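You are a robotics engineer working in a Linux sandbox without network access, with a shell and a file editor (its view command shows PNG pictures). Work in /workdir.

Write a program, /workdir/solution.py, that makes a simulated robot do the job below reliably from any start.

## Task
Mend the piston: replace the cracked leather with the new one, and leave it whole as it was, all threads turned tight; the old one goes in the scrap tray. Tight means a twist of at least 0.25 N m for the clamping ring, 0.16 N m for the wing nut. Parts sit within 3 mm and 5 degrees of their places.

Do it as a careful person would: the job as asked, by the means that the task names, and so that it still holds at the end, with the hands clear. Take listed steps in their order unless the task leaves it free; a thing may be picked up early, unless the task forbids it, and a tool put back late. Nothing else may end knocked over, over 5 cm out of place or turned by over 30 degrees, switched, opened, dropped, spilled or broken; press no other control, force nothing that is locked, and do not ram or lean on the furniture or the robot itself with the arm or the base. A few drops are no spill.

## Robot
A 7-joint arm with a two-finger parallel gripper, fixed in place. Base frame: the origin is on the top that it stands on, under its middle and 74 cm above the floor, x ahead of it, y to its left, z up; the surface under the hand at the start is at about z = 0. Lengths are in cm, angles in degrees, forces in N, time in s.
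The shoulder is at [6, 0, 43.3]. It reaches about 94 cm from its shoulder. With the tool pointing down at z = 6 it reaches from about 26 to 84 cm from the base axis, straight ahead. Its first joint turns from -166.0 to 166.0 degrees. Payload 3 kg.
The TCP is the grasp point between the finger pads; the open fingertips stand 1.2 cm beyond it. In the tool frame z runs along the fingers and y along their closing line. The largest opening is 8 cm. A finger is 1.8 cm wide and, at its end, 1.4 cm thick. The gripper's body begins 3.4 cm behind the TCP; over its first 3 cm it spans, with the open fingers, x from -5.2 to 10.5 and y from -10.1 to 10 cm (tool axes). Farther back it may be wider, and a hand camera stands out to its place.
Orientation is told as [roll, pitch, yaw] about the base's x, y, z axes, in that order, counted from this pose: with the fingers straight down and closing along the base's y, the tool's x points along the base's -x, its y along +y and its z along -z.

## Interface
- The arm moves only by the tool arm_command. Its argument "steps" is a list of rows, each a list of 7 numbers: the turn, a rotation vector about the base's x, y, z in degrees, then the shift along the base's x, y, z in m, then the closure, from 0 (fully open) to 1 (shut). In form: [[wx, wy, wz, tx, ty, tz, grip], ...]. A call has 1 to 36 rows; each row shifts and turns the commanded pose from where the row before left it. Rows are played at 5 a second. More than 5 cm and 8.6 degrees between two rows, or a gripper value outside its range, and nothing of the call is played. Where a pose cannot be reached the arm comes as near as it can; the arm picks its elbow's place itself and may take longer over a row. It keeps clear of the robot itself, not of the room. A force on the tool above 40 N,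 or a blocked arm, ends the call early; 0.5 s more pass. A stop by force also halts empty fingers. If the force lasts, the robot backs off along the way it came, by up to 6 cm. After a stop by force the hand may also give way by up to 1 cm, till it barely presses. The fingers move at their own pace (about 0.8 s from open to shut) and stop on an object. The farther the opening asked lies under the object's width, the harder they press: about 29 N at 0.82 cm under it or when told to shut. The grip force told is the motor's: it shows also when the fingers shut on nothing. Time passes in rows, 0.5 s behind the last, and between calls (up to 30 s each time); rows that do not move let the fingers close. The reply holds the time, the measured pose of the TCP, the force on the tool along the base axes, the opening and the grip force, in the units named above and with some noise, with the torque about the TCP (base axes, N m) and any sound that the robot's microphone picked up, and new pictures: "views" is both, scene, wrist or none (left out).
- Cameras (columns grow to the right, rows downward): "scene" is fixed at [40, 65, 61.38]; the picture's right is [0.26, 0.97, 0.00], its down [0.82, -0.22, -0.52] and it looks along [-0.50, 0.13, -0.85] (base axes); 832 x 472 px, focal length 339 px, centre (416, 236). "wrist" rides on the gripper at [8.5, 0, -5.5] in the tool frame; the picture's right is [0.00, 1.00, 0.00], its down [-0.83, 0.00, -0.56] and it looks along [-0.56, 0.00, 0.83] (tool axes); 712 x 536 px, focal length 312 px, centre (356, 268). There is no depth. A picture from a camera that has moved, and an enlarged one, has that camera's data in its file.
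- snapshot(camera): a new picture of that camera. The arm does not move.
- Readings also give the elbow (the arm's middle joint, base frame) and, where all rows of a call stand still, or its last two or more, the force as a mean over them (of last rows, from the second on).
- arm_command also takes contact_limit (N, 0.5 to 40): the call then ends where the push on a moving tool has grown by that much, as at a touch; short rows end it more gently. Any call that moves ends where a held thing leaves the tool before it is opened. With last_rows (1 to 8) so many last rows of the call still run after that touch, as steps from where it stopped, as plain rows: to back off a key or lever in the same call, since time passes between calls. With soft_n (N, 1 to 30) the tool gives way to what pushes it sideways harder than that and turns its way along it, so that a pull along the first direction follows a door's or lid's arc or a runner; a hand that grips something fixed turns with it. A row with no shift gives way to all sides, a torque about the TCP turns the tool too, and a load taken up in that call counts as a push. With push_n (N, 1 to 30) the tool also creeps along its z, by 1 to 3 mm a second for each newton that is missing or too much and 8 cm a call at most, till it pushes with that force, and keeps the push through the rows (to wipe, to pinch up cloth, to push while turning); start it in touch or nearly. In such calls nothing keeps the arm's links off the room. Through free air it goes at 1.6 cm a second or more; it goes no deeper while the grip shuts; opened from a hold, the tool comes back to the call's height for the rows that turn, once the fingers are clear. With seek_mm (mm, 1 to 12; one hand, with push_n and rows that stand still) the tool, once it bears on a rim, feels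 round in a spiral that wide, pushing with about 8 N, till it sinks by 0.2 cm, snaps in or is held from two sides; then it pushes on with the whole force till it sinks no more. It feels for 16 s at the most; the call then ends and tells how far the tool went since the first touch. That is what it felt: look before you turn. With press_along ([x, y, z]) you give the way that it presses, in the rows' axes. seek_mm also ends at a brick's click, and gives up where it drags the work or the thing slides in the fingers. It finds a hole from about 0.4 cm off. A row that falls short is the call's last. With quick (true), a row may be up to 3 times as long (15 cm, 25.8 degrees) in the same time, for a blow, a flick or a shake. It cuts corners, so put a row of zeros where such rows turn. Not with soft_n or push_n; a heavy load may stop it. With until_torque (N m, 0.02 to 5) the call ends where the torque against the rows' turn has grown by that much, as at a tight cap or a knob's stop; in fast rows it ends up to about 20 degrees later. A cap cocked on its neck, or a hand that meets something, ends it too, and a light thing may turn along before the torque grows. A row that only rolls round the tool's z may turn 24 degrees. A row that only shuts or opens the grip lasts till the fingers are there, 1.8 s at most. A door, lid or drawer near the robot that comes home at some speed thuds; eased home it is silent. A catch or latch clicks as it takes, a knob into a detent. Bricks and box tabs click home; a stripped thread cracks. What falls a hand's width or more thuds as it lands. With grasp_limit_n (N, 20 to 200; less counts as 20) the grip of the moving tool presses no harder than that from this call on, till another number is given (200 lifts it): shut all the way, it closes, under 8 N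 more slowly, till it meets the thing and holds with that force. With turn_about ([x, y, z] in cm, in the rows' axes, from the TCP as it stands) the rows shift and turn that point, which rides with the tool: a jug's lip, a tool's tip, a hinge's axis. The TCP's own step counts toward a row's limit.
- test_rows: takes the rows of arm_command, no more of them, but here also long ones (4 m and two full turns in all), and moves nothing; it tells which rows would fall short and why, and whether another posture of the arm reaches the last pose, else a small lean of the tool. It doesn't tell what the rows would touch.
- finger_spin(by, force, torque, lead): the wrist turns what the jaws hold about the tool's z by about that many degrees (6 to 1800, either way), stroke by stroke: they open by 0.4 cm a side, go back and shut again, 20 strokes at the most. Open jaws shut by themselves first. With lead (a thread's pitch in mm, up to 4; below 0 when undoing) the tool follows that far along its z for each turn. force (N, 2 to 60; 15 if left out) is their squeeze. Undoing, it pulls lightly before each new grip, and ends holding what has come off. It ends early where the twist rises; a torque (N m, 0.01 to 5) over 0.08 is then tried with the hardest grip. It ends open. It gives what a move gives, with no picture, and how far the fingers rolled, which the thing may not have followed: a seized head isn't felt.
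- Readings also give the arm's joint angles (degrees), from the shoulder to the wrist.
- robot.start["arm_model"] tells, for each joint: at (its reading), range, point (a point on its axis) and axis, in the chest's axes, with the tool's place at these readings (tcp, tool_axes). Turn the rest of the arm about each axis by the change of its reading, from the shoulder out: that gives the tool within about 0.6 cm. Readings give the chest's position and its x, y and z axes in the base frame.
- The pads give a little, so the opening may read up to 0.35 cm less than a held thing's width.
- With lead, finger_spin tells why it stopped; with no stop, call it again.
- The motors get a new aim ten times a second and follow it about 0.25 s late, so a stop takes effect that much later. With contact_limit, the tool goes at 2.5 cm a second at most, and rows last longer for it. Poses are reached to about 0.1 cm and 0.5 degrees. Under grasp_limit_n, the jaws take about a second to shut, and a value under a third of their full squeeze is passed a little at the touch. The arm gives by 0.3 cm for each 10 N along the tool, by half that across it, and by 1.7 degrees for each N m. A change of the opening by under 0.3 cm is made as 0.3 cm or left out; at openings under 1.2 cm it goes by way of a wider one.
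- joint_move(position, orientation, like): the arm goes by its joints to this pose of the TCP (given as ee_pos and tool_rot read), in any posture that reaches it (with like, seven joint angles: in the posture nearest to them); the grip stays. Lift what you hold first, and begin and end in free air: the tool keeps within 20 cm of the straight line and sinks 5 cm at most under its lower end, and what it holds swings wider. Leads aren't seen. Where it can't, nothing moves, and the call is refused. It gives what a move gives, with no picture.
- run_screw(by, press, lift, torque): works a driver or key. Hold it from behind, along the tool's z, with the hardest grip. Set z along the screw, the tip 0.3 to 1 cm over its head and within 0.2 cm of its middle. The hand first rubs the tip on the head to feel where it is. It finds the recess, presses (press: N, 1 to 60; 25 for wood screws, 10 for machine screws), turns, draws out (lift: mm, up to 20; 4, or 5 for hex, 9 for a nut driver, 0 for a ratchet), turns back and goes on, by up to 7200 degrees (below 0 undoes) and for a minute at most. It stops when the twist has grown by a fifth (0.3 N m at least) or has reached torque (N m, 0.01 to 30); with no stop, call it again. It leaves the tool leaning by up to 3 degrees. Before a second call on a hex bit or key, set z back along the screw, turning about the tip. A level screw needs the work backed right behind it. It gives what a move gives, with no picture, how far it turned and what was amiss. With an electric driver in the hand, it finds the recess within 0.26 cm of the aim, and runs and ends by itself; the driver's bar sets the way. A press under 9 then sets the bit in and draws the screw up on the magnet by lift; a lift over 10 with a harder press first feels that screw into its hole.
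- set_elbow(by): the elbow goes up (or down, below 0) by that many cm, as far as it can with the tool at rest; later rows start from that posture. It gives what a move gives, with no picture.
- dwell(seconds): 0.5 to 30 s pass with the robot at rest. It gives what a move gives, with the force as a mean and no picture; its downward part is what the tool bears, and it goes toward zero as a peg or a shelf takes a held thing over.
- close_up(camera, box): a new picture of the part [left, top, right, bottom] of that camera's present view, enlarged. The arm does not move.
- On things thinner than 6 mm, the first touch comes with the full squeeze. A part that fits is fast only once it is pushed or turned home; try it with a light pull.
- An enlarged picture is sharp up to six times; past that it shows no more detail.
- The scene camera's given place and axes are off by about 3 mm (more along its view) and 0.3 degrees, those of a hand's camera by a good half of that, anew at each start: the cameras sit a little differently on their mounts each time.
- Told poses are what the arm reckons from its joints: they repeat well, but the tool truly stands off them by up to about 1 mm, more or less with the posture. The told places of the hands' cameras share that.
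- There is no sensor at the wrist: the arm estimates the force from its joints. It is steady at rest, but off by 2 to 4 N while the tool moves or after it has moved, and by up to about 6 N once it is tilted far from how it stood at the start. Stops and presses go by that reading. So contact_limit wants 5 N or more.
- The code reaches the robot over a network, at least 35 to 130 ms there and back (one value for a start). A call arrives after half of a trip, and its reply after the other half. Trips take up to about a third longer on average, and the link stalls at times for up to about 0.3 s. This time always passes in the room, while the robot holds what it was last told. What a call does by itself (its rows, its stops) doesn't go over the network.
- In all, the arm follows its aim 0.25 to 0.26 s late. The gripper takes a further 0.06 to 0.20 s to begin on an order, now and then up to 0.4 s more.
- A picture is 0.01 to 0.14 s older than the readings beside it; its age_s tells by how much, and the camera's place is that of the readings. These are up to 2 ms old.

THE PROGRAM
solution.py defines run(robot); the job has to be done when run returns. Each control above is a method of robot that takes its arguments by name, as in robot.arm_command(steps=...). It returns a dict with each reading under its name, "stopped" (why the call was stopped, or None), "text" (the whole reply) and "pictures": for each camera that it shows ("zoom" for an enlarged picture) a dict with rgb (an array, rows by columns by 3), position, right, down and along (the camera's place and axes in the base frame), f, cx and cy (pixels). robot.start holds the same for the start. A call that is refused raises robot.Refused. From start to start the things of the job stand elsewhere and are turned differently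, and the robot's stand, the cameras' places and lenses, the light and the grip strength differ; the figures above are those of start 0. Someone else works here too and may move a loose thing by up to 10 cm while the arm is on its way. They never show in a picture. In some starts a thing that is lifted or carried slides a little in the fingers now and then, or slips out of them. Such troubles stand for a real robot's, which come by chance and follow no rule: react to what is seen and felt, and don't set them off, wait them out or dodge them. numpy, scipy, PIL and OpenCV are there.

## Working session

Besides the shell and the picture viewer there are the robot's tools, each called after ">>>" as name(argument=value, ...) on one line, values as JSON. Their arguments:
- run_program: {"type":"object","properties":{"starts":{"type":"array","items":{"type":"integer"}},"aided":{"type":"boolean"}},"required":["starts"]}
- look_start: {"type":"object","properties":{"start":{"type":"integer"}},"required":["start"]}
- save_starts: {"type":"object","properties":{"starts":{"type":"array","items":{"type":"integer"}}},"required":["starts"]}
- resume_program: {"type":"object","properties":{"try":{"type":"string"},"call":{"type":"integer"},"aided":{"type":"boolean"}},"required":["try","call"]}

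Start 0 reads:
t: 0.0
ee_pos: [20.25, 49.88, 34.95]
tool_rot: [-0.1, 0.0, 0.1]
contact_force: [0.0, 0.0, 0.0]
moment: [0.0, 0.0, 0.0]
gripper_width: 8.01
grasp_force: 0.1
joint angles: [72.6, 0.9, 1.5, 130.3, -0.1, 48.8, 74.0]
elbow: [8.41, 8.4, 74.8]
chest position: [-0.0, 0.0, 43.31]
chest axes: [[1.0, 0.0002, 0.0], [-0.0002, 1.0, 0.0], [0.0, 0.0, 1.0]]
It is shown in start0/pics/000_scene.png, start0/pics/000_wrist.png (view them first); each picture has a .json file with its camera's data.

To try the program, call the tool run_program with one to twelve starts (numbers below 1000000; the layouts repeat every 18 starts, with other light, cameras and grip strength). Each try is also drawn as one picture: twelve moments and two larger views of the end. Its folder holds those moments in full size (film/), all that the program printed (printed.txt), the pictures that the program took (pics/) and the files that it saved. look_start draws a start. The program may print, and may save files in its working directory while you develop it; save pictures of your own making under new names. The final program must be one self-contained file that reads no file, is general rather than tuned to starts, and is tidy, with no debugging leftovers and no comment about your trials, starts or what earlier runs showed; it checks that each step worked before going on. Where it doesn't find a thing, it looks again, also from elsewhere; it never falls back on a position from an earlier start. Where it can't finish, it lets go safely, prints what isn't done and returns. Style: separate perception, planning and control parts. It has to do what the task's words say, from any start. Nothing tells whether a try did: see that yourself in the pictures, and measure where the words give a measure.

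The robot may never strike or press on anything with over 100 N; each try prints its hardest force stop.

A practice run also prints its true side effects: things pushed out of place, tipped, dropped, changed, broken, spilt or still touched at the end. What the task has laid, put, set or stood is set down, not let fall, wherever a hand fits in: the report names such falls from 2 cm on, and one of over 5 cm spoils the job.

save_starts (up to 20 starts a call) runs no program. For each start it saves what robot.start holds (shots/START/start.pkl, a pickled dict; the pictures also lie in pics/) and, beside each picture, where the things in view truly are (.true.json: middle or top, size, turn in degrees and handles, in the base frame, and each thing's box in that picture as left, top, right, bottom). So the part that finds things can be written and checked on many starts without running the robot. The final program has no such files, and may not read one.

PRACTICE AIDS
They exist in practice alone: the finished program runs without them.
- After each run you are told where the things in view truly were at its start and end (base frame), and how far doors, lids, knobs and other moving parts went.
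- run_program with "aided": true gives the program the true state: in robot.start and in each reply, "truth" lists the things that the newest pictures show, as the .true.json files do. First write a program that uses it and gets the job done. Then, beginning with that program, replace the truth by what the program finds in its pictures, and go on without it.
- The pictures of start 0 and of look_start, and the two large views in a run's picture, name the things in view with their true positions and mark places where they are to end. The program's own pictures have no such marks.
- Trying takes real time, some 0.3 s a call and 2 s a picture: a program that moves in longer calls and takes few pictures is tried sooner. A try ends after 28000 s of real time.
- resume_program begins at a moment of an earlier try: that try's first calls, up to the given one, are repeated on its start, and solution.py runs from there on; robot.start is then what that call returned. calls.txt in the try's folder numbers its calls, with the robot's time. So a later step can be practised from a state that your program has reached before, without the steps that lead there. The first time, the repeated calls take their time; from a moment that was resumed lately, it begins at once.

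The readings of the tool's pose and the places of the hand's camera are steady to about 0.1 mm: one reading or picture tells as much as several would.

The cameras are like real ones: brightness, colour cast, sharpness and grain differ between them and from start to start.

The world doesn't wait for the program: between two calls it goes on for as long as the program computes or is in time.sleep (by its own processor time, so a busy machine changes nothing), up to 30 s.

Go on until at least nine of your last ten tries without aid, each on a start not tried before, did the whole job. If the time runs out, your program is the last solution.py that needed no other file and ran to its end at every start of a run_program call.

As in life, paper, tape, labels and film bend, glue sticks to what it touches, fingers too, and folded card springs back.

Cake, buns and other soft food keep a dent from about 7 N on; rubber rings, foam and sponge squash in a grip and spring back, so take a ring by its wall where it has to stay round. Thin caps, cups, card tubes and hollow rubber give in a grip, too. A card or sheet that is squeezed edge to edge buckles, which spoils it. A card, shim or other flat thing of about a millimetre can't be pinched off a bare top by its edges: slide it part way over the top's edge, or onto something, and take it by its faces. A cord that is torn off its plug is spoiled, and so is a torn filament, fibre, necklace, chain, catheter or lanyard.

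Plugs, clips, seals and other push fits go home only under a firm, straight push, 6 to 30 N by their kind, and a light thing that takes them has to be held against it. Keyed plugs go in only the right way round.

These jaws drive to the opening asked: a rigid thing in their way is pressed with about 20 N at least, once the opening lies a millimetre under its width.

```bash
cd /workdir; ls -laR . | head -50; cat start0/pics/*.json; nproc; free -g; python3 -c "import cv2, scipy, numpy; print(cv2.__version__, scipy.__version__, numpy.__version__)"
```

```text
.:
total 16
drwxr-xr-x  4 agent agent 4096 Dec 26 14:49 .
drwxr-xr-x 22 root  root  4096 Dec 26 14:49 ..
drwxr-xr-x  2 agent agent 4096 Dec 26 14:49 pics
drwxr-xr-x  3 agent agent 4096 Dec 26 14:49 start0

./pics:
total 8
drwxr-xr-x 2 agent agent 4096 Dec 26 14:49 .
drwxr-xr-x 4 agent agent 4096 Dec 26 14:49 ..

./start0:
total 12
drwxr-xr-x 3 agent agent 4096 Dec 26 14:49 .
drwxr-xr-x 4 agent agent 4096 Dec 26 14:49 ..
drwxr-xr-x 2 agent agent 4096 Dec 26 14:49 pics

./start0/pics:
total 1144
drwxr-xr-x 2 agent agent   4096 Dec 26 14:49 .
drwxr-xr-x 3 agent agent   4096 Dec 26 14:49 ..
-rw-r--r-- 1 agent agent    191 Jan  1  1970 000_scene.json
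-rw-r--r-- 1 agent agent 590177 Jan  1  1970 000_scene.png
-rw-r--r-- 1 agent agent    191 Jan  1  1970 000_wrist.json
-rw-r--r-- 1 agent agent 559942 Jan  1  1970 000_wrist.png
{"position": [40.0, 65.0, 61.38], "right": [0.2589, 0.9659, 0.0], "down": [0.8247, -0.221, -0.5207], "along": [-0.5029, 0.1348, -0.8538], "f": 338.9, "cx": 416.0, "cy": 236.0, "age_s": 0.036}{"position": [11.66, 49.9, 40.44], "right": [-0.0015, 1.0, -0.0022], "down": [0.827, 0.0026, 0.5624], "along": [0.5624, -0.0009, -0.827], "f": 311.6, "cx": 356.0, "cy": 268.0, "age_s": 0.047}2
               total        used        free      shared  buff/cache   available
Mem:               3           0           3           0           0           3
Swap:              0           0           0
4.12.0 1.16.1 2.3.5
```

View /workdir/start0/pics/000_scene.png

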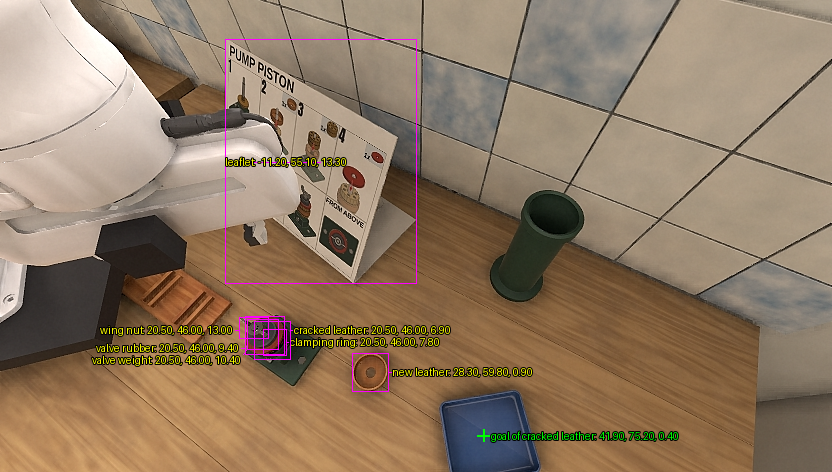

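View /workdir/start0/pics/000_wrist.png

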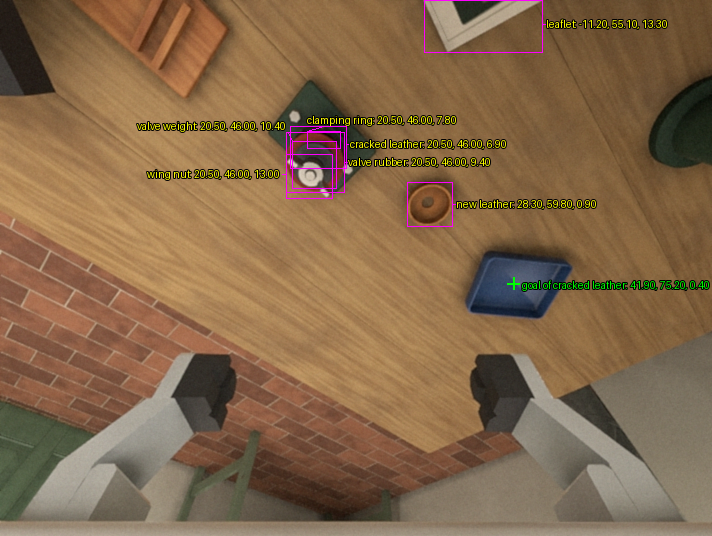

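>>> save_starts(starts=[0,1,2,3,4,5,6,7,8,9,10,11,12,13,14,15,16,17])

```text
shots/0: start.pkl, pics/000_scene.true.json, pics/000_wrist.true.json
shots/1: start.pkl, pics/000_scene.true.json, pics/000_wrist.true.json
shots/2: start.pkl, pics/000_scene.true.json, pics/000_wrist.true.json
shots/3: start.pkl, pics/000_scene.true.json, pics/000_wrist.true.json
shots/4: start.pkl, pics/000_scene.true.json, pics/000_wrist.true.json
shots/5: start.pkl, pics/000_scene.true.json, pics/000_wrist.true.json
shots/6: start.pkl, pics/000_scene.true.json, pics/000_wrist.true.json
shots/7: start.pkl, pics/000_scene.true.json, pics/000_wrist.true.json
shots/8: start.pkl, pics/000_scene.true.json, pics/000_wrist.true.json
shots/9: start.pkl, pics/000_scene.true.json, pics/000_wrist.true.json
shots/10: start.pkl, pics/000_scene.true.json, pics/000_wrist.true.json
shots/11: start.pkl, pics/000_scene.true.json, pics/000_wrist.true.json
shots/12: start.pkl, pics/000_scene.true.json, pics/000_wrist.true.json
shots/13: start.pkl, pics/000_scene.true.json, pics/000_wrist.true.json
shots/14: start.pkl, pics/000_scene.true.json, pics/000_wrist.true.json
shots/15: start.pkl, pics/000_scene.true.json, pics/000_wrist.true.json
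shots/16: start.pkl, pics/000_scene.true.json, pics/000_wrist.true.json
shots/17: start.pkl, pics/000_scene.true.json, pics/000_wrist.true.json
```

```bash
cd /workdir; ls shots/0 shots/0/pics; cat shots/0/pics/*.true.json; python3 -c "
import pickle
d=pickle.load(open('shots/0/start.pkl','rb'))
for k,v in d.items():
    if k=='pictures':
        for c,p in v.items(): print(c,{a:(b if a!='rgb' else b.shape) for a,b in p.items()})
    else: print(k,':',v)
"
```

```text
shots/0:
pics
start.pkl

shots/0/pics:
000_scene.json
000_scene.png
000_scene.true.json
000_wrist.json
000_wrist.png
000_wrist.true.json
{"time_s": 0.0, "things": [{"name": "new leather", "centre": [28.3, 59.8, 0.9], "size": [5.8, 5.7, 1.7], "yaw": -61.0, "tilt": 0, "foot_top_z": [0.0, 1.7], "box": [352, 353, 388, 391]}, {"name": "valve rubber", "centre": [20.5, 46.0, 9.4], "size": [5.6, 5.3, 0.5], "yaw": 45.0, "tilt": 0, "foot_top_z": [9.2, 9.7], "box": [245, 316, 284, 354]}, {"name": "valve weight", "centre": [20.5, 46.0, 10.4], "size": [4.2, 4.0, 1.5], "yaw": 45.0, "tilt": 0, "foot_top_z": [9.7, 11.2], "box": [247, 319, 278, 349]}, {"name": "clamping ring", "centre": [20.5, 46.0, 7.8], "size": [5.0, 5.0, 2.8], "yaw": 45.0, "tilt": 0, "foot_top_z": [6.4, 9.2], "box": [263, 329, 286, 355]}, {"name": "wing nut", "centre": [20.5, 46.0, 13.0], "size": [5.0, 2.0, 2.4], "yaw": 45.0, "tilt": 0, "foot_top_z": [11.8, 14.2], "box": [239, 317, 268, 338]}, {"name": "cracked leather", "centre": [20.5, 46.0, 6.9], "size": [5.8, 5.7, 1.7], "yaw": 45.0, "tilt": 0, "foot_top_z": [6.0, 7.7], "box": [254, 321, 290, 359]}, {"name": "pist scrap", "top": [41.9, 75.2, 0.4], "size": [12.4, 10.4], "yaw": 83.0}, {"name": "leaflet", "centre": [-11.2, 55.1, 13.3], "size": [42.0, 19.3, 26.5], "yaw": 36.0, "tilt": 0, "foot_top_z": [0.0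, 26.5], "box": [225, 39, 416, 283]}]}{"time_s": 0.0, "things": [{"name": "new leather", "centre": [28.3, 59.8, 0.9], "size": [5.8, 5.7, 1.7], "yaw": -61.0, "tilt": 0, "foot_top_z": [0.0, 1.7], "box": [407, 182, 452, 226]}, {"name": "valve rubber", "centre": [20.5, 46.0, 9.4], "size": [5.6, 5.3, 0.5], "yaw": 45.0, "tilt": 0, "foot_top_z": [9.2, 9.7], "box": [286, 132, 344, 192]}, {"name": "valve weight", "centre": [20.5, 46.0, 10.4], "size": [4.2, 4.0, 1.5], "yaw": 45.0, "tilt": 0, "foot_top_z": [9.7, 11.2], "box": [292, 141, 336, 188]}, {"name": "clamping ring", "centre": [20.5, 46.0, 7.8], "size": [5.0, 5.0, 2.8], "yaw": 45.0, "tilt": 0, "foot_top_z": [6.4, 9.2], "box": [307, 131, 340, 148]}, {"name": "wing nut", "centre": [20.5, 46.0, 13.0], "size": [5.0, 2.0, 2.4], "yaw": 45.0, "tilt": 0, "foot_top_z": [11.8, 14.2], "box": [286, 154, 332, 198]}, {"name": "cracked leather", "centre": [20.5, 46.0, 6.9], "size": [5.8, 5.7, 1.7], "yaw": 45.0, "tilt": 0, "foot_top_z": [6.0, 7.7], "box": [290, 126, 346, 168]}, {"name": "pist scrap", "top": [41.9, 75.2, 0.4], "size": [12.4, 10.4], "yaw": 83.0}, {"name": "leaflet", "centre": [-11.2, 55.1, 13.3], "size": [42.0, 19.3, 26.5], "yaw": 36.0, "tilt": 0, "foot_top_z": [0.0, 26.5], "box": [424, 0, 542, 52]}]}stopped : None
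text : t: 0.0
ee_pos: [20.25, 49.88, 34.95]
tool_rot: [-0.1, 0.0, 0.1]
contact_force: [0.0, 0.0, 0.0]
moment: [0.0, 0.0, 0.0]
gripper_width: 8.01
grasp_force: 0.1
joint angles: [72.6, 0.9, 1.5, 130.3, -0.1, 48.8, 74.0]
elbow: [8.41, 8.4, 74.8]
chest position: [-0.0, 0.0, 43.31]
chest axes: [[1.0, 0.0002, 0.0], [-0.0002, 1.0, 0.0], [0.0, 0.0, 1.0]]
t : 0.0
ee_pos : [20.25, 49.88, 34.95]
tool_rot : [-0.1, 0.0, 0.1]
contact_force : [0.0, 0.0, 0.0]
moment : [0.0, 0.0, 0.0]
gripper_width : 8.01
grasp_force : 0.1
joint angles : [72.6, 0.9, 1.5, 130.3, -0.1, 48.8, 74.0]
elbow : [8.41, 8.4, 74.8]
chest position : [-0.0, 0.0, 43.31]
chest axes : [[1.0, 0.0002, 0.0], [-0.0002, 1.0, 0.0], [0.0, 0.0, 1.0]]
scene {'position': array([40.  , 65.  , 61.38]), 'right': array([0.2589, 0.9659, 0.    ]), 'down': array([ 0.8247, -0.221 , -0.5207]), 'along': array([-0.5029,  0.1348, -0.8538]), 'f': 338.9, 'cx': 416.0, 'cy': 236.0, 'age_s': 0.036, 'rgb': (472, 832, 3)}
wrist {'position': array([11.66, 49.9 , 40.44]), 'right': array([-0.0015,  1.    , -0.0022]), 'down': array([0.827 , 0.0026, 0.5624]), 'along': array([ 0.5624, -0.0009, -0.827 ]), 'f': 311.6, 'cx': 356.0, 'cy': 268.0, 'age_s': 0.047, 'rgb': (536, 712, 3)}
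arm_model : {'at': [72.61, 0.95, 1.45, 130.29, -0.05, 48.82, 73.98], 'range': [[-164.0, 164.0], [-99.0, 99.0], [-164.0, 164.0], [6.0, 174.0], [-164.0, 164.0], [-33.0, 179.0], [-209.0, 119.0]], 'point': [[6.0, 0.0, 0.0], [6.0, 0.0, 0.0], [6.16, 0.5, 31.6], [8.42, 8.43, 31.46], [17.84, 41.43, 12.35], [17.84, 41.43, 12.35], [20.25, 49.88, 1.64]], 'axis': [[0.0, 0.0, 1.0], [-0.9543, 0.2989, 0.0], [0.0049, 0.0158, 0.9999], [-0.9616, 0.2746, 0.0004], [0.2063, 0.7231, -0.6592], [-0.9617, 0.2741, -0.0003], [-0.0001, -0.0011, -1.0]], 'slides': [False, False, False, False, False, False, False], 'tcp': [20.25, 49.87, -8.36], 'tool_axes': [[-1.0, -0.0019, 0.0001], [-0.0019, 1.0, -0.0011], [-0.0001, -0.0011, -1.0]]}
```

```bash
cd /workdir; python3 -c "
from PIL import Image
for cam,(w,h) in dict(scene=(832,472),wrist=(712,536)).items():
  for g in range(3):
    im=Image.new('RGB',(w*2,h*3))
    for i in range(6):
        s=g*6+i
        im.paste(Image.open(f'shots/{s}/pics/000_{cam}.png'),((i%2)*w,(i//2)*h))
    im.save(f'pics/m_{cam}_{g}.png')
"
```

```text
(no output)
```

View /workdir/pics/m_scene_0.png

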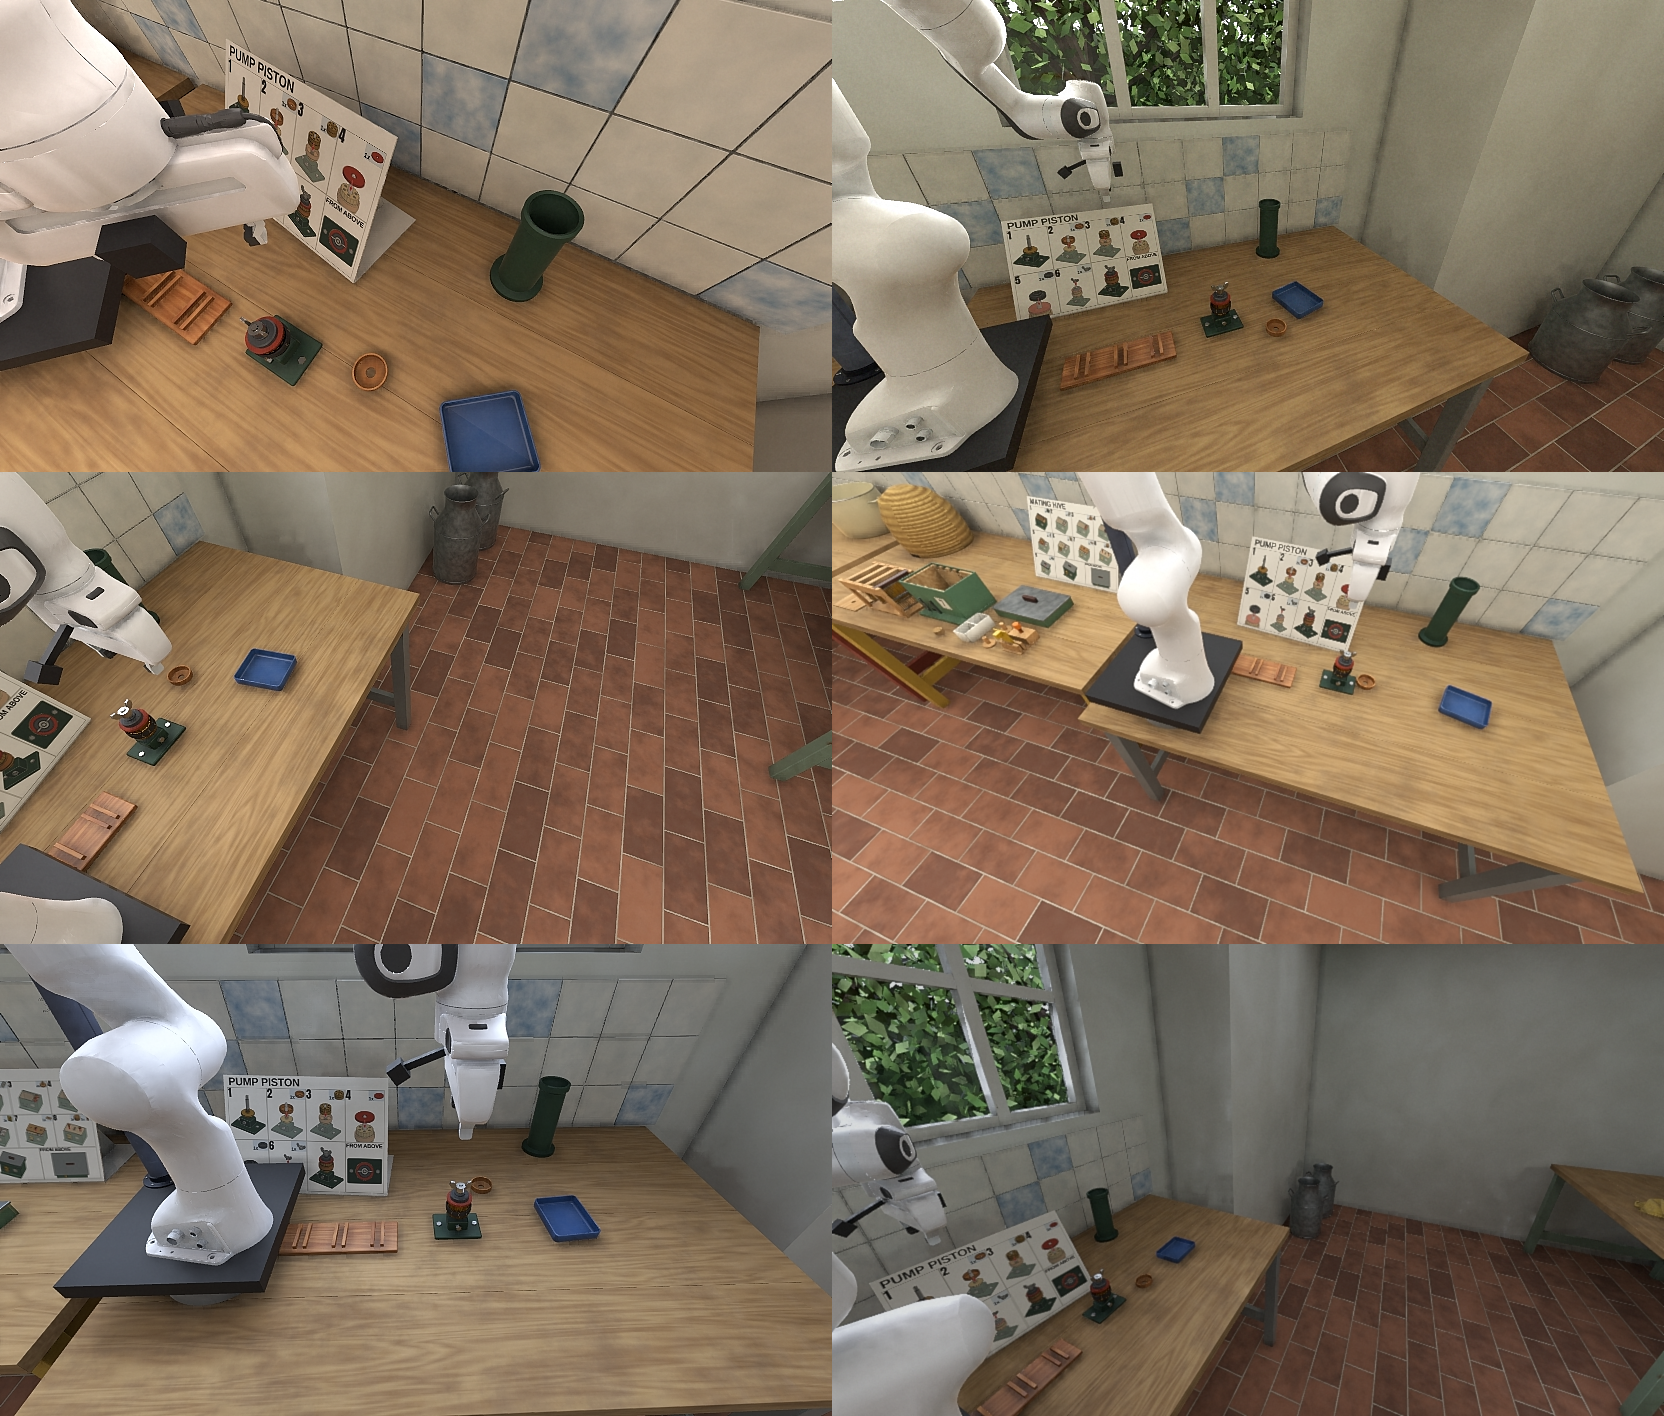

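View /workdir/pics/m_wrist_0.png

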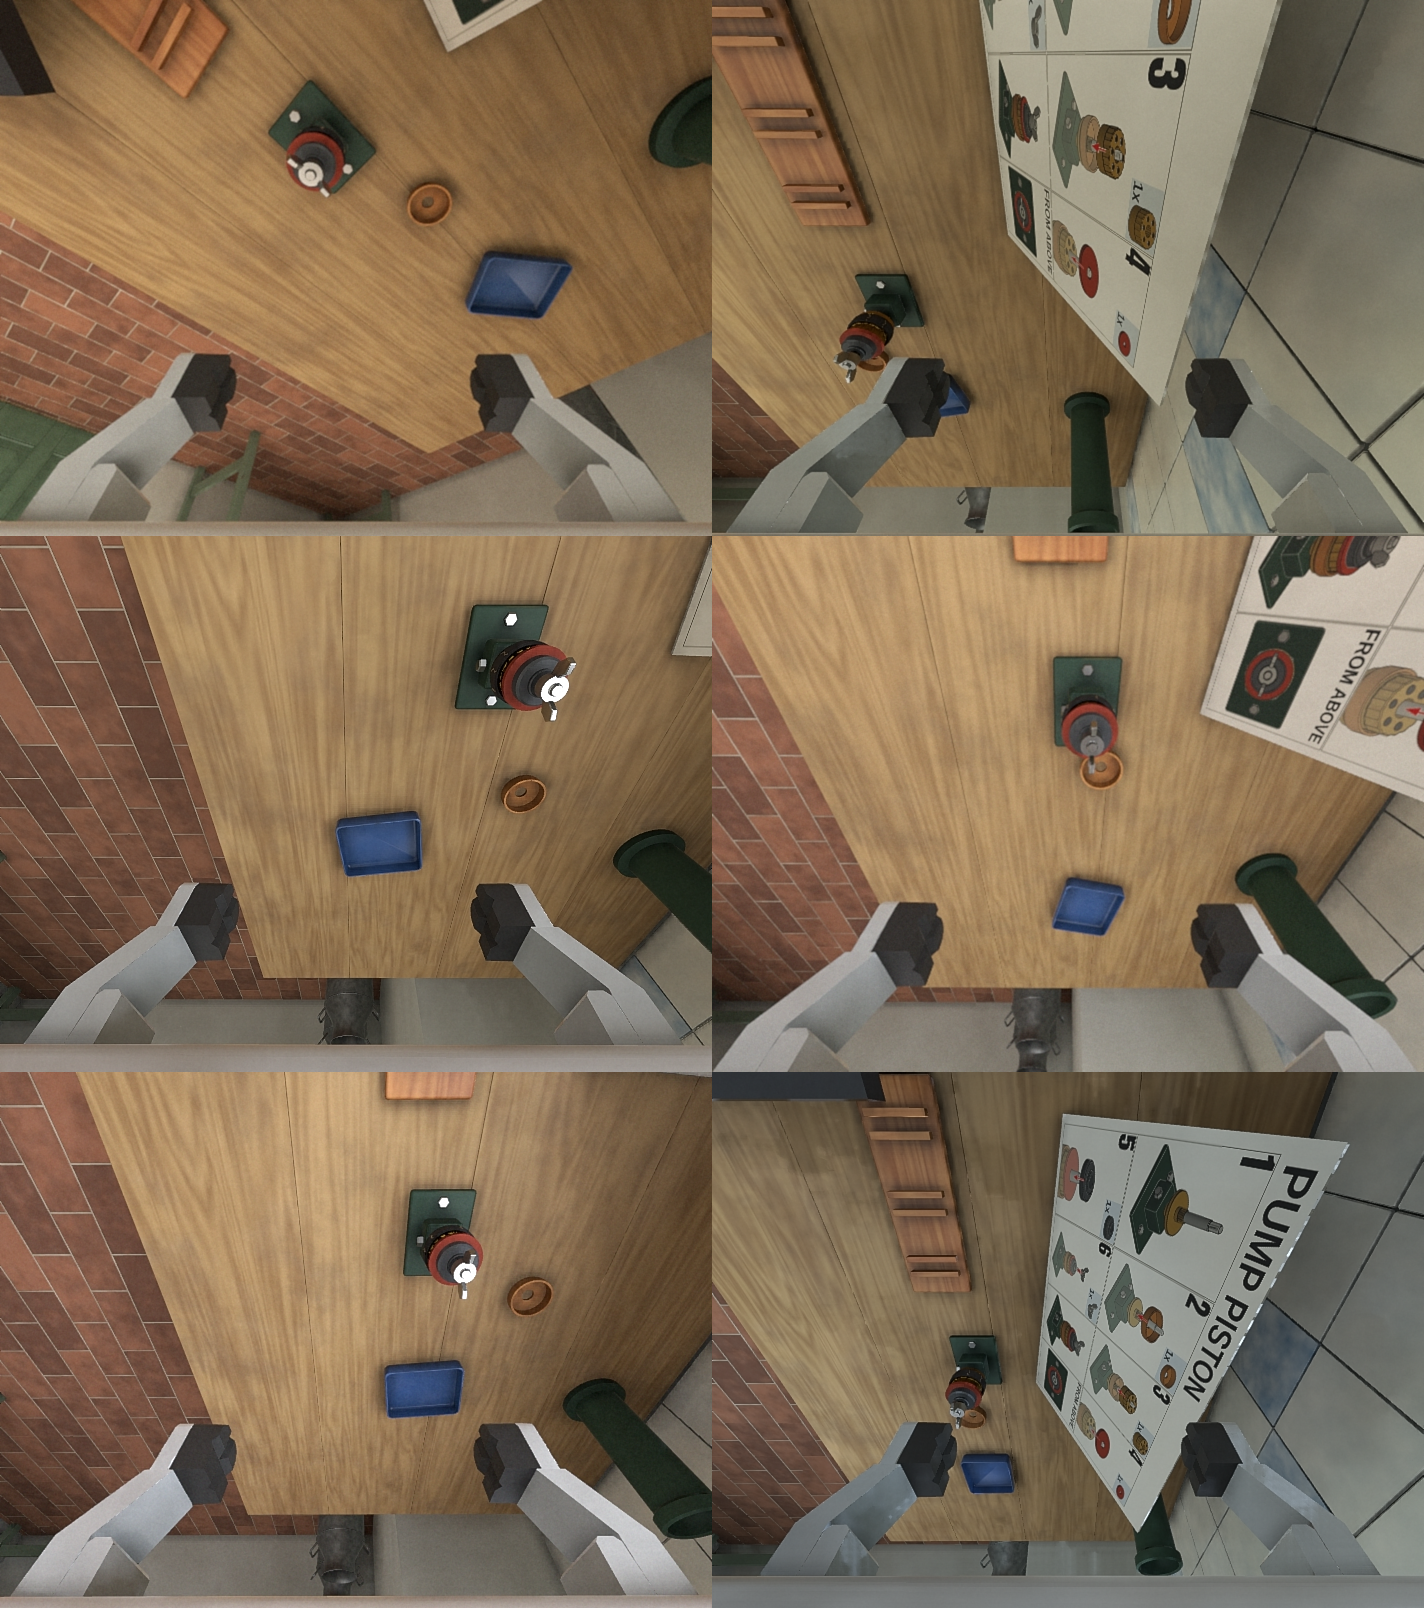

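```bash
cd /workdir; python3 -c "
import pickle,json
for s in range(18):
    d=pickle.load(open(f'shots/{s}/start.pkl','rb'))
    T={}
    for c in ('scene','wrist'):
        for t in json.load(open(f'shots/{s}/pics/000_{c}.true.json'))['things']: T[t['name']]=t
    print(s,d['ee_pos'],d['tool_rot'],d['joint angles'],d['chest position'], d['pictures']['scene']['position'],d['pictures']['scene']['f'],d['pictures']['wrist']['f'])
    for n,t in T.items(): print('     ',n,t.get('centre',t.get('top')),t['size'],t['yaw'],t.get('foot_top_z'))
" | head -100
```

```text
0 [20.25, 49.88, 34.95] [-0.1, 0.0, 0.1] [72.6, 0.9, 1.5, 130.3, -0.1, 48.8, 74.0] [-0.0, 0.0, 43.31] [40.   65.   61.38] 338.9 311.6
      new leather [28.3, 59.8, 0.9] [5.8, 5.7, 1.7] -61.0 [0.0, 1.7]
      valve rubber [20.5, 46.0, 9.4] [5.6, 5.3, 0.5] 45.0 [9.2, 9.7]
      valve weight [20.5, 46.0, 10.4] [4.2, 4.0, 1.5] 45.0 [9.7, 11.2]
      clamping ring [20.5, 46.0, 7.8] [5.0, 5.0, 2.8] 45.0 [6.4, 9.2]
      wing nut [20.5, 46.0, 13.0] [5.0, 2.0, 2.4] 45.0 [11.8, 14.2]
      cracked leather [20.5, 46.0, 6.9] [5.8, 5.7, 1.7] 45.0 [6.0, 7.7]
      pist scrap [41.9, 75.2, 0.4] [12.4, 10.4] 83.0 None
      leaflet [-11.2, 55.1, 13.3] [42.0, 19.3, 26.5] 36.0 [0.0, 26.5]
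1 [32.16, 41.65, 34.03] [0.0, 0.0, -0.1] [56.6, -2.5, 1.3, 136.1, 0.1, 46.4, 57.9] [0.03, -0.0, 43.27] [ 40.   -50.    61.42] 294.5 311.6
      new leather [70.6, 5.1, 0.9] [5.8, 5.7, 1.7] -84.0 [0.0, 1.7]
      valve rubber [57.0, 13.0, 9.4] [5.6, 5.3, 0.5] 0.0 [9.2, 9.7]
      valve weight [57.0, 13.0, 10.4] [4.2, 4.0, 1.5] 0.0 [9.7, 11.2]
      clamping ring [57.0, 13.0, 7.8] [5.0, 5.0, 2.8] 0.0 [6.4, 9.2]
      wing nut [57.0, 13.0, 13.0] [5.0, 2.0, 2.4] 0.0 [11.8, 14.2]
      cracked leather [57.0, 13.0, 6.9] [5.8, 5.7, 1.7] 0.0 [6.0, 7.7]
      pist scrap [82.3, 13.6, 0.4] [12.4, 10.4] 104.0 None
      leaflet [23.5, 42.8, 13.3] [42.0, 19.3, 26.5] 0.0 [0.0, 26.5]
2 [43.91, 6.76, 33.61] [0.0, -0.1, -0.1] [9.4, -20.2, 0.7, 155.5, 0.3, 44.7, 10.0] [0.0, 0.0, 43.31] [ 22.   -50.    77.42] 379.8 311.6
      new leather [59.8, 31.0, 0.9] [5.8, 5.7, 1.7] 36.0 [0.0, 1.7]
      valve rubber [42.0, 23.0, 9.4] [5.6, 5.3, 0.5] 0.0 [9.2, 9.7]
      valve weight [42.0, 23.0, 10.4] [4.2, 4.0, 1.5] 0.0 [9.7, 11.2]
      clamping ring [42.0, 23.0, 7.8] [5.0, 5.0, 2.8] 0.0 [6.4, 9.2]
      wing nut [42.0, 23.0, 13.0] [5.0, 2.0, 2.4] 0.0 [11.8, 14.2]
      cracked leather [42.0, 23.0, 6.9] [5.8, 5.7, 1.7] 0.0 [6.0, 7.7]
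      pist scrap [69.3, 10.7, 0.4] [12.4, 10.4] 98.0 None
      scrap tray [69.3, 10.7, 1.3] [13.0, 11.0, 2.5] 98.0 [0.0, 2.5]
3 [43.83, 20.79, 34.41] [0.1, 0.0, 0.0] [7.0, -13.7, 22.0, 146.8, 7.2, 46.1, 23.5] [0.0, -0.01, 43.31] [ 40.   -50.    77.37] 311.3 311.6
      new leather [55.6, 25.4, 0.9] [5.8, 5.7, 1.7] -133.0 [0.0, 1.7]
      valve rubber [47.0, 23.0, 9.4] [5.6, 5.3, 0.5] 0.0 [9.2, 9.7]
      valve weight [47.0, 23.0, 10.4] [4.2, 4.0, 1.5] 0.0 [9.7, 11.2]
      clamping ring [47.0, 23.0, 7.8] [5.0, 5.0, 2.8] 0.0 [6.4, 9.2]
      wing nut [47.0, 23.0, 13.0] [5.0, 2.0, 2.4] 0.0 [11.8, 14.2]
      cracked leather [47.0, 23.0, 6.9] [5.8, 5.7, 1.7] 0.0 [6.0, 7.7]
      pist scrap [85.3, 24.5, 0.4] [12.4, 10.4] -14.0 None
      leaflet [27.6, 48.3, 13.3] [42.0, 19.3, 26.5] -4.0 [0.0, 26.5]
      parts rest [20.0, 20.0, 1.1] [26.0, 9.0, 2.2] 0.0 [0.0, 2.2]
4 [48.65, -2.64, 36.0] [0.0, 0.1, -0.1] [-1.9, -15.1, -1.6, 146.6, -0.6, 48.6, -3.0] [0.01, -0.01, 43.28] [ 40.   -50.    61.42] 348.2 311.6
      new leather [60.6, 22.4, 0.9] [5.8, 5.7, 1.7] 67.0 [0.0, 1.7]
      valve rubber [52.0, 8.0, 9.4] [5.6, 5.3, 0.5] 0.0 [9.2, 9.7]
      valve weight [52.0, 8.0, 10.4] [4.2, 4.0, 1.5] 0.0 [9.7, 11.2]
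      clamping ring [52.0, 8.0, 7.8] [5.0, 5.0, 2.8] 0.0 [6.4, 9.2]
      wing nut [52.0, 8.0, 13.0] [5.0, 2.0, 2.4] 0.0 [11.8, 14.2]
      cracked leather [52.0, 8.0, 6.9] [5.8, 5.7, 1.7] 0.0 [6.0, 7.7]
      pist scrap [78.5, 9.1, 0.4] [12.4, 10.4] 95.0 None
      parts rest [25.0, 5.0, 1.1] [26.0, 9.0, 2.2] 0.0 [0.0, 2.2]
5 [25.66, 39.52, 39.49] [0.0, 0.0, 0.0] [61.6, -15.8, 1.9, 141.6, 0.6, 54.1, 63.1] [-0.0, 0.01, 43.32] [  5.   -50.    77.38] 303.4 311.6
      new leather [66.3, 19.7, 0.9] [5.8, 5.7, 1.7] -71.0 [0.0, 1.7]
      valve rubber [52.0, 23.0, 9.4] [5.6, 5.3, 0.5] 0.0 [9.2, 9.7]
      valve weight [52.0, 23.0, 10.4] [4.2, 4.0, 1.5] 0.0 [9.7, 11.2]
      clamping ring [52.0, 23.0, 7.8] [5.0, 5.0, 2.8] 0.0 [6.4, 9.2]
      wing nut [52.0, 23.0, 13.0] [5.0, 2.0, 2.4] 0.0 [11.8, 14.2]
      cracked leather [52.0, 23.0, 6.9] [5.8, 5.7, 1.7] 0.0 [6.0, 7.7]
      pist scrap [86.0, 20.5, 0.4] [12.4, 10.4] 1.0 None
      leaflet [37.6, 45.7, 13.3] [42.0, 19.3, 26.5] -8.0 [0.0, 26.5]
      parts rest [25.0, 20.0, 1.1] [26.0, 9.0, 2.2] 0.0 [0.0, 2.2]
6 [48.64, -1.72, 37.63] [0.0, 0.0, -0.1] [-1.0, -16.8, -1.3, 145.6, -0.5, 51.3, -1.9] [0.01, 0.0, 43.31] [ 40.   -50.    77.37] 282.6 311.6
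      new leather [57.4, 8.9, 0.9] [5.8, 5.7, 1.7] 98.0 [0.0, 1.7]
      valve rubber [37.0, 23.0, 9.4] [5.6, 5.3, 0.5] 0.0 [9.2, 9.7]
      valve weight [37.0, 23.0, 10.4] [4.2, 4.0, 1.5] 0.0 [9.7, 11.2]
      clamping ring [37.0, 23.0, 7.8] [5.0, 5.0, 2.8] 0.0 [6.4, 9.2]
      wing nut [37.0, 23.0, 13.0] [5.0, 2.0, 2.4] 0.0 [11.8, 14.2]
      cracked leather [37.0, 23.0, 6.9] [5.8, 5.7, 1.7] 0.0 [6.0, 7.7]
      pist scrap [60.8, 24.2, 0.4] [12.4, 10.4] -33.0 None
7 [42.99, -22.45, 34.82] [0.0, 0.0, -0.1] [14.6, -18.4, -45.9, 145.9, -17.6, 48.5, -17.9] [0.01, -0.02, 43.29] [  5.   -50.    61.37] 306.6 311.6
      new leather [61.9, 1.2, 0.9] [5.8, 5.7, 1.7] -107.0 [0.0, 1.7]
      valve rubber [52.0, 13.0, 9.4] [5.6, 5.3, 0.5] 0.0 [9.2, 9.7]
      valve weight [52.0, 13.0, 10.4] [4.2, 4.0, 1.5] 0.0 [9.7, 11.2]
      clamping ring [52.0, 13.0, 7.8] [5.0, 5.0, 2.8] 0.0 [6.4, 9.2]
      wing nut [52.0, 13.0, 13.0] [5.0, 2.0, 2.4] 0.0 [11.8, 14.2]
      cracked leather [52.0, 13.0, 6.9] [5.8, 5.7, 1.7] 0.0 [6.0, 7.7]
      pist scrap [81.5, 22.2, 0.4] [12.4, 10.4] -18.0 None
8 [43.93, 4.4, 32.89] [0.0, 0.0, -0.1] [4.2, -19.9, 2.6, 156.5, 1.3, 43.4, 5.7] [0.0, -0.0, 43.3] [ 40.   -50.    77.42] 289.3 311.6
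      new leather [62.9, 10.2, 0.9] [5.8, 5.7, 1.7] 63.0 [0.0, 1.7]
      valve rubber [52.0, 8.0, 9.4] [5.6, 5.3, 0.5] 0.0 [9.2, 9.7]
      valve weight [52.0, 8.0, 10.4] [4.2, 4.0, 1.5] 0.0 [9.7, 11.2]
      clamping ring [52.0, 8.0, 7.8] [5.0, 5.0, 2.8] 0.0 [6.4, 9.2]
      wing nut [52.0, 8.0, 13.0] [5.0, 2.0, 2.4] 0.0 [11.8, 14.2]
      cracked leather [52.0, 8.0, 6.9] [5.8, 5.7, 1.7] 0.0 [6.0, 7.7]
      pist scrap [84.8, 13.7, 0.4] [12.4, 10.4] -48.0 None
      parts rest [25.0, 5.0, 1.1] [26.0, 9.0, 2.2] 0.0 [0.0, 2.2]
      leaflet [19.1, 28.7, 13.3] [42.0, 19.3, 26.5] -6.0 [0.0, 26.5]
9 [51.96, -5.51, 35.82] [0.0, 0.1, -0.1] [5.4, -9.1, -12.2, 140.4, -2.6, 48.6, -4.8] [-0.01, -0.0, 43.29] [40.   65.   77.42] 313.6 311.6
      new leather [44.7, 41.0, 0.9] [5.8, 5.7, 1.7] -83.0 [0.0, 1.7]
      valve rubber [37.0, 23.0, 9.4] [5.6, 5.3, 0.5] 0.0 [9.2, 9.7]
      valve weight [37.0, 23.0, 10.4] [4.2, 4.0, 1.5] 0.0 [9.7, 11.2]
      clamping ring [37.0, 23.0, 7.8] [5.0, 5.0, 2.8] 0.0 [6.4, 9.2]
      wing nut [37.0, 23.0, 13.0] [5.0, 2.0, 2.4] 0.0 [11.8, 14.2]
      cracked leather [37.0, 23.0, 6.9] [5.8, 5.7, 1.7] 0.0 [6.0, 7.7]
      pist scrap [53.7, 22.0, 0.4] [12.4, 10.4] -156.0 None
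      scrap tray [53.7, 22.0, 1.3] [13.0, 11.0, 2.5] -156.0 [0.0, 2.5]
10 [46.25, 26.22, 32.7] [0.0, 0.0, -0.1] [31.3, -2.9, 1.8, 139.0, 0.2, 43.9, 33.1] [-0.0, 0.01, 43.29] [22.   65.   77.42] 340.8 311.6
      new leather [53.4, 29.1, 0.9] [5.8, 5.7, 1.7] -144.0 [0.0, 1.7]
      valve rubber [42.0, 23.0, 9.4] [5.6, 5.3, 0.5] 0.0 [9.2, 9.7]
      valve weight [42.0, 23.0, 10.4] [4.2, 4.0, 1.5] 0.0 [9.7, 11.2]
      clamping ring [42.0, 23.0, 7.8] [5.0, 5.0, 2.8] 0.0 [6.4, 9.2]
      wing nut [42.0, 23.0, 13.0] [5.0, 2.0, 2.4] 0.0 [11.8, 14.2]
      cracked leather [42.0, 23.0, 6.9] [5.8, 5.7, 1.7] 0.0 [6.0, 7.7]
      pist scrap [69.4, 26.8, 0.4] [12.4, 10.4] 126.0 None
      scrap tray [69.4, 26.8, 1.3] [13.0, 11.0, 2.5] 126.0 [0.0, 2.5]Exception ignored on flushing sys.stdout:
BrokenPipeError: [Errno 32] Broken pipe
```

```bash
cd /workdir; python3 -c "
import pickle,json,numpy as np
for s in range(18):
    d=pickle.load(open(f'shots/{s}/start.pkl','rb'))
    T={}
    for c in ('scene','wrist'):
        for t in json.load(open(f'shots/{s}/pics/000_{c}.true.json'))['things']: T[t['name']]=t
    g=lambda n:(T[n].get('centre',T[n].get('top'))[:2],T[n]['yaw']) if n in T else None
    print(s,d['ee_pos'],'P',g('wing nut'),'N',g('new leather'),'T',g('pist scrap'),round(np.hypot(*g('pist scrap')[0])),'L',g('leaflet'),'R',g('parts rest'), set(T)-{'wing nut','new leather','pist scrap','leaflet','parts rest','valve rubber','valve weight','clamping ring','cracked leather','scrap tray'})
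from PIL import Image
im=Image.new('RGB',(356*4,268*3))
for i in range(12):
    im.paste(Image.open(f'shots/{i+6}/pics/000_wrist.png').resize((356,268)),((i%4)*356,(i//4)*268))
im.save('pics/m.png')
im=Image.new('RGB',(554*3,314*4))
for i in range(12):
    im.paste(Image.open(f'shots/{i+6}/pics/000_scene.png').resize((554,314)),((i%3)*554,(i//3)*314))
im.save('pics/m2.png')
"
```

```text
0 [20.25, 49.88, 34.95] P ([20.5, 46.0], 45.0) N ([28.3, 59.8], -61.0) T ([41.9, 75.2], 83.0) 86 L ([-11.2, 55.1], 36.0) R None set()
1 [32.16, 41.65, 34.03] P ([57.0, 13.0], 0.0) N ([70.6, 5.1], -84.0) T ([82.3, 13.6], 104.0) 83 L ([23.5, 42.8], 0.0) R None set()
2 [43.91, 6.76, 33.61] P ([42.0, 23.0], 0.0) N ([59.8, 31.0], 36.0) T ([69.3, 10.7], 98.0) 70 L None R None set()
3 [43.83, 20.79, 34.41] P ([47.0, 23.0], 0.0) N ([55.6, 25.4], -133.0) T ([85.3, 24.5], -14.0) 89 L ([27.6, 48.3], -4.0) R ([20.0, 20.0], 0.0) set()
4 [48.65, -2.64, 36.0] P ([52.0, 8.0], 0.0) N ([60.6, 22.4], 67.0) T ([78.5, 9.1], 95.0) 79 L None R ([25.0, 5.0], 0.0) set()
5 [25.66, 39.52, 39.49] P ([52.0, 23.0], 0.0) N ([66.3, 19.7], -71.0) T ([86.0, 20.5], 1.0) 88 L ([37.6, 45.7], -8.0) R ([25.0, 20.0], 0.0) set()
6 [48.64, -1.72, 37.63] P ([37.0, 23.0], 0.0) N ([57.4, 8.9], 98.0) T ([60.8, 24.2], -33.0) 65 L None R None set()
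7 [42.99, -22.45, 34.82] P ([52.0, 13.0], 0.0) N ([61.9, 1.2], -107.0) T ([81.5, 22.2], -18.0) 84 L None R None set()
8 [43.93, 4.4, 32.89] P ([52.0, 8.0], 0.0) N ([62.9, 10.2], 63.0) T ([84.8, 13.7], -48.0) 86 L ([19.1, 28.7], -6.0) R ([25.0, 5.0], 0.0) set()
9 [51.96, -5.51, 35.82] P ([37.0, 23.0], 0.0) N ([44.7, 41.0], -83.0) T ([53.7, 22.0], -156.0) 58 L None R None set()
10 [46.25, 26.22, 32.7] P ([42.0, 23.0], 0.0) N ([53.4, 29.1], -144.0) T ([69.4, 26.8], 126.0) 74 L ([23.1, 48.4], 10.0) R None set()
11 [41.69, 24.79, 41.78] P ([47.0, 18.0], 0.0) N ([69.0, 15.1], -44.0) T ([75.0, 29.9], 36.0) 81 L None R None set()
12 [44.44, 14.52, 39.88] P ([57.0, 13.0], 0.0) N ([68.4, 8.8], -3.0) T ([89.9, 12.9], 16.0) 91 L ([27.5, 37.7], 17.0) R ([30.0, 10.0], 0.0) set()
13 [46.65, 13.23, 39.55] P ([47.0, 18.0], 0.0) N ([63.1, 26.7], -83.0) T ([82.2, 26.1], -34.0) 86 L None R None set()
14 [42.75, -30.19, 42.69] P ([57.0, 13.0], 0.0) N ([75.6, 7.3], -167.0) T ([89.7, 11.8], -176.0) 90 L None R None set()
15 [34.6, 34.45, 35.24] P ([57.0, 28.0], 0.0) N ([75.0, 23.6], 84.0) T ([89.7, 16.9], -5.0) 91 L ([39.3, 52.5], 16.0) R ([30.0, 25.0], 0.0) set()
16 [47.28, -2.71, 40.7] P ([52.0, 18.0], 0.0) N ([74.4, 14.8], -42.0) T ([88.2, 8.0], 21.0) 89 L None R None set()
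17 [24.19, 32.87, 33.45] P ([47.0, 18.0], 0.0) N ([55.4, 14.0], 34.0) T ([69.4, 25.5], 17.0) 74 L ([20.7, 42.9], 20.0) R ([20.0, 15.0], 0.0) set()
```

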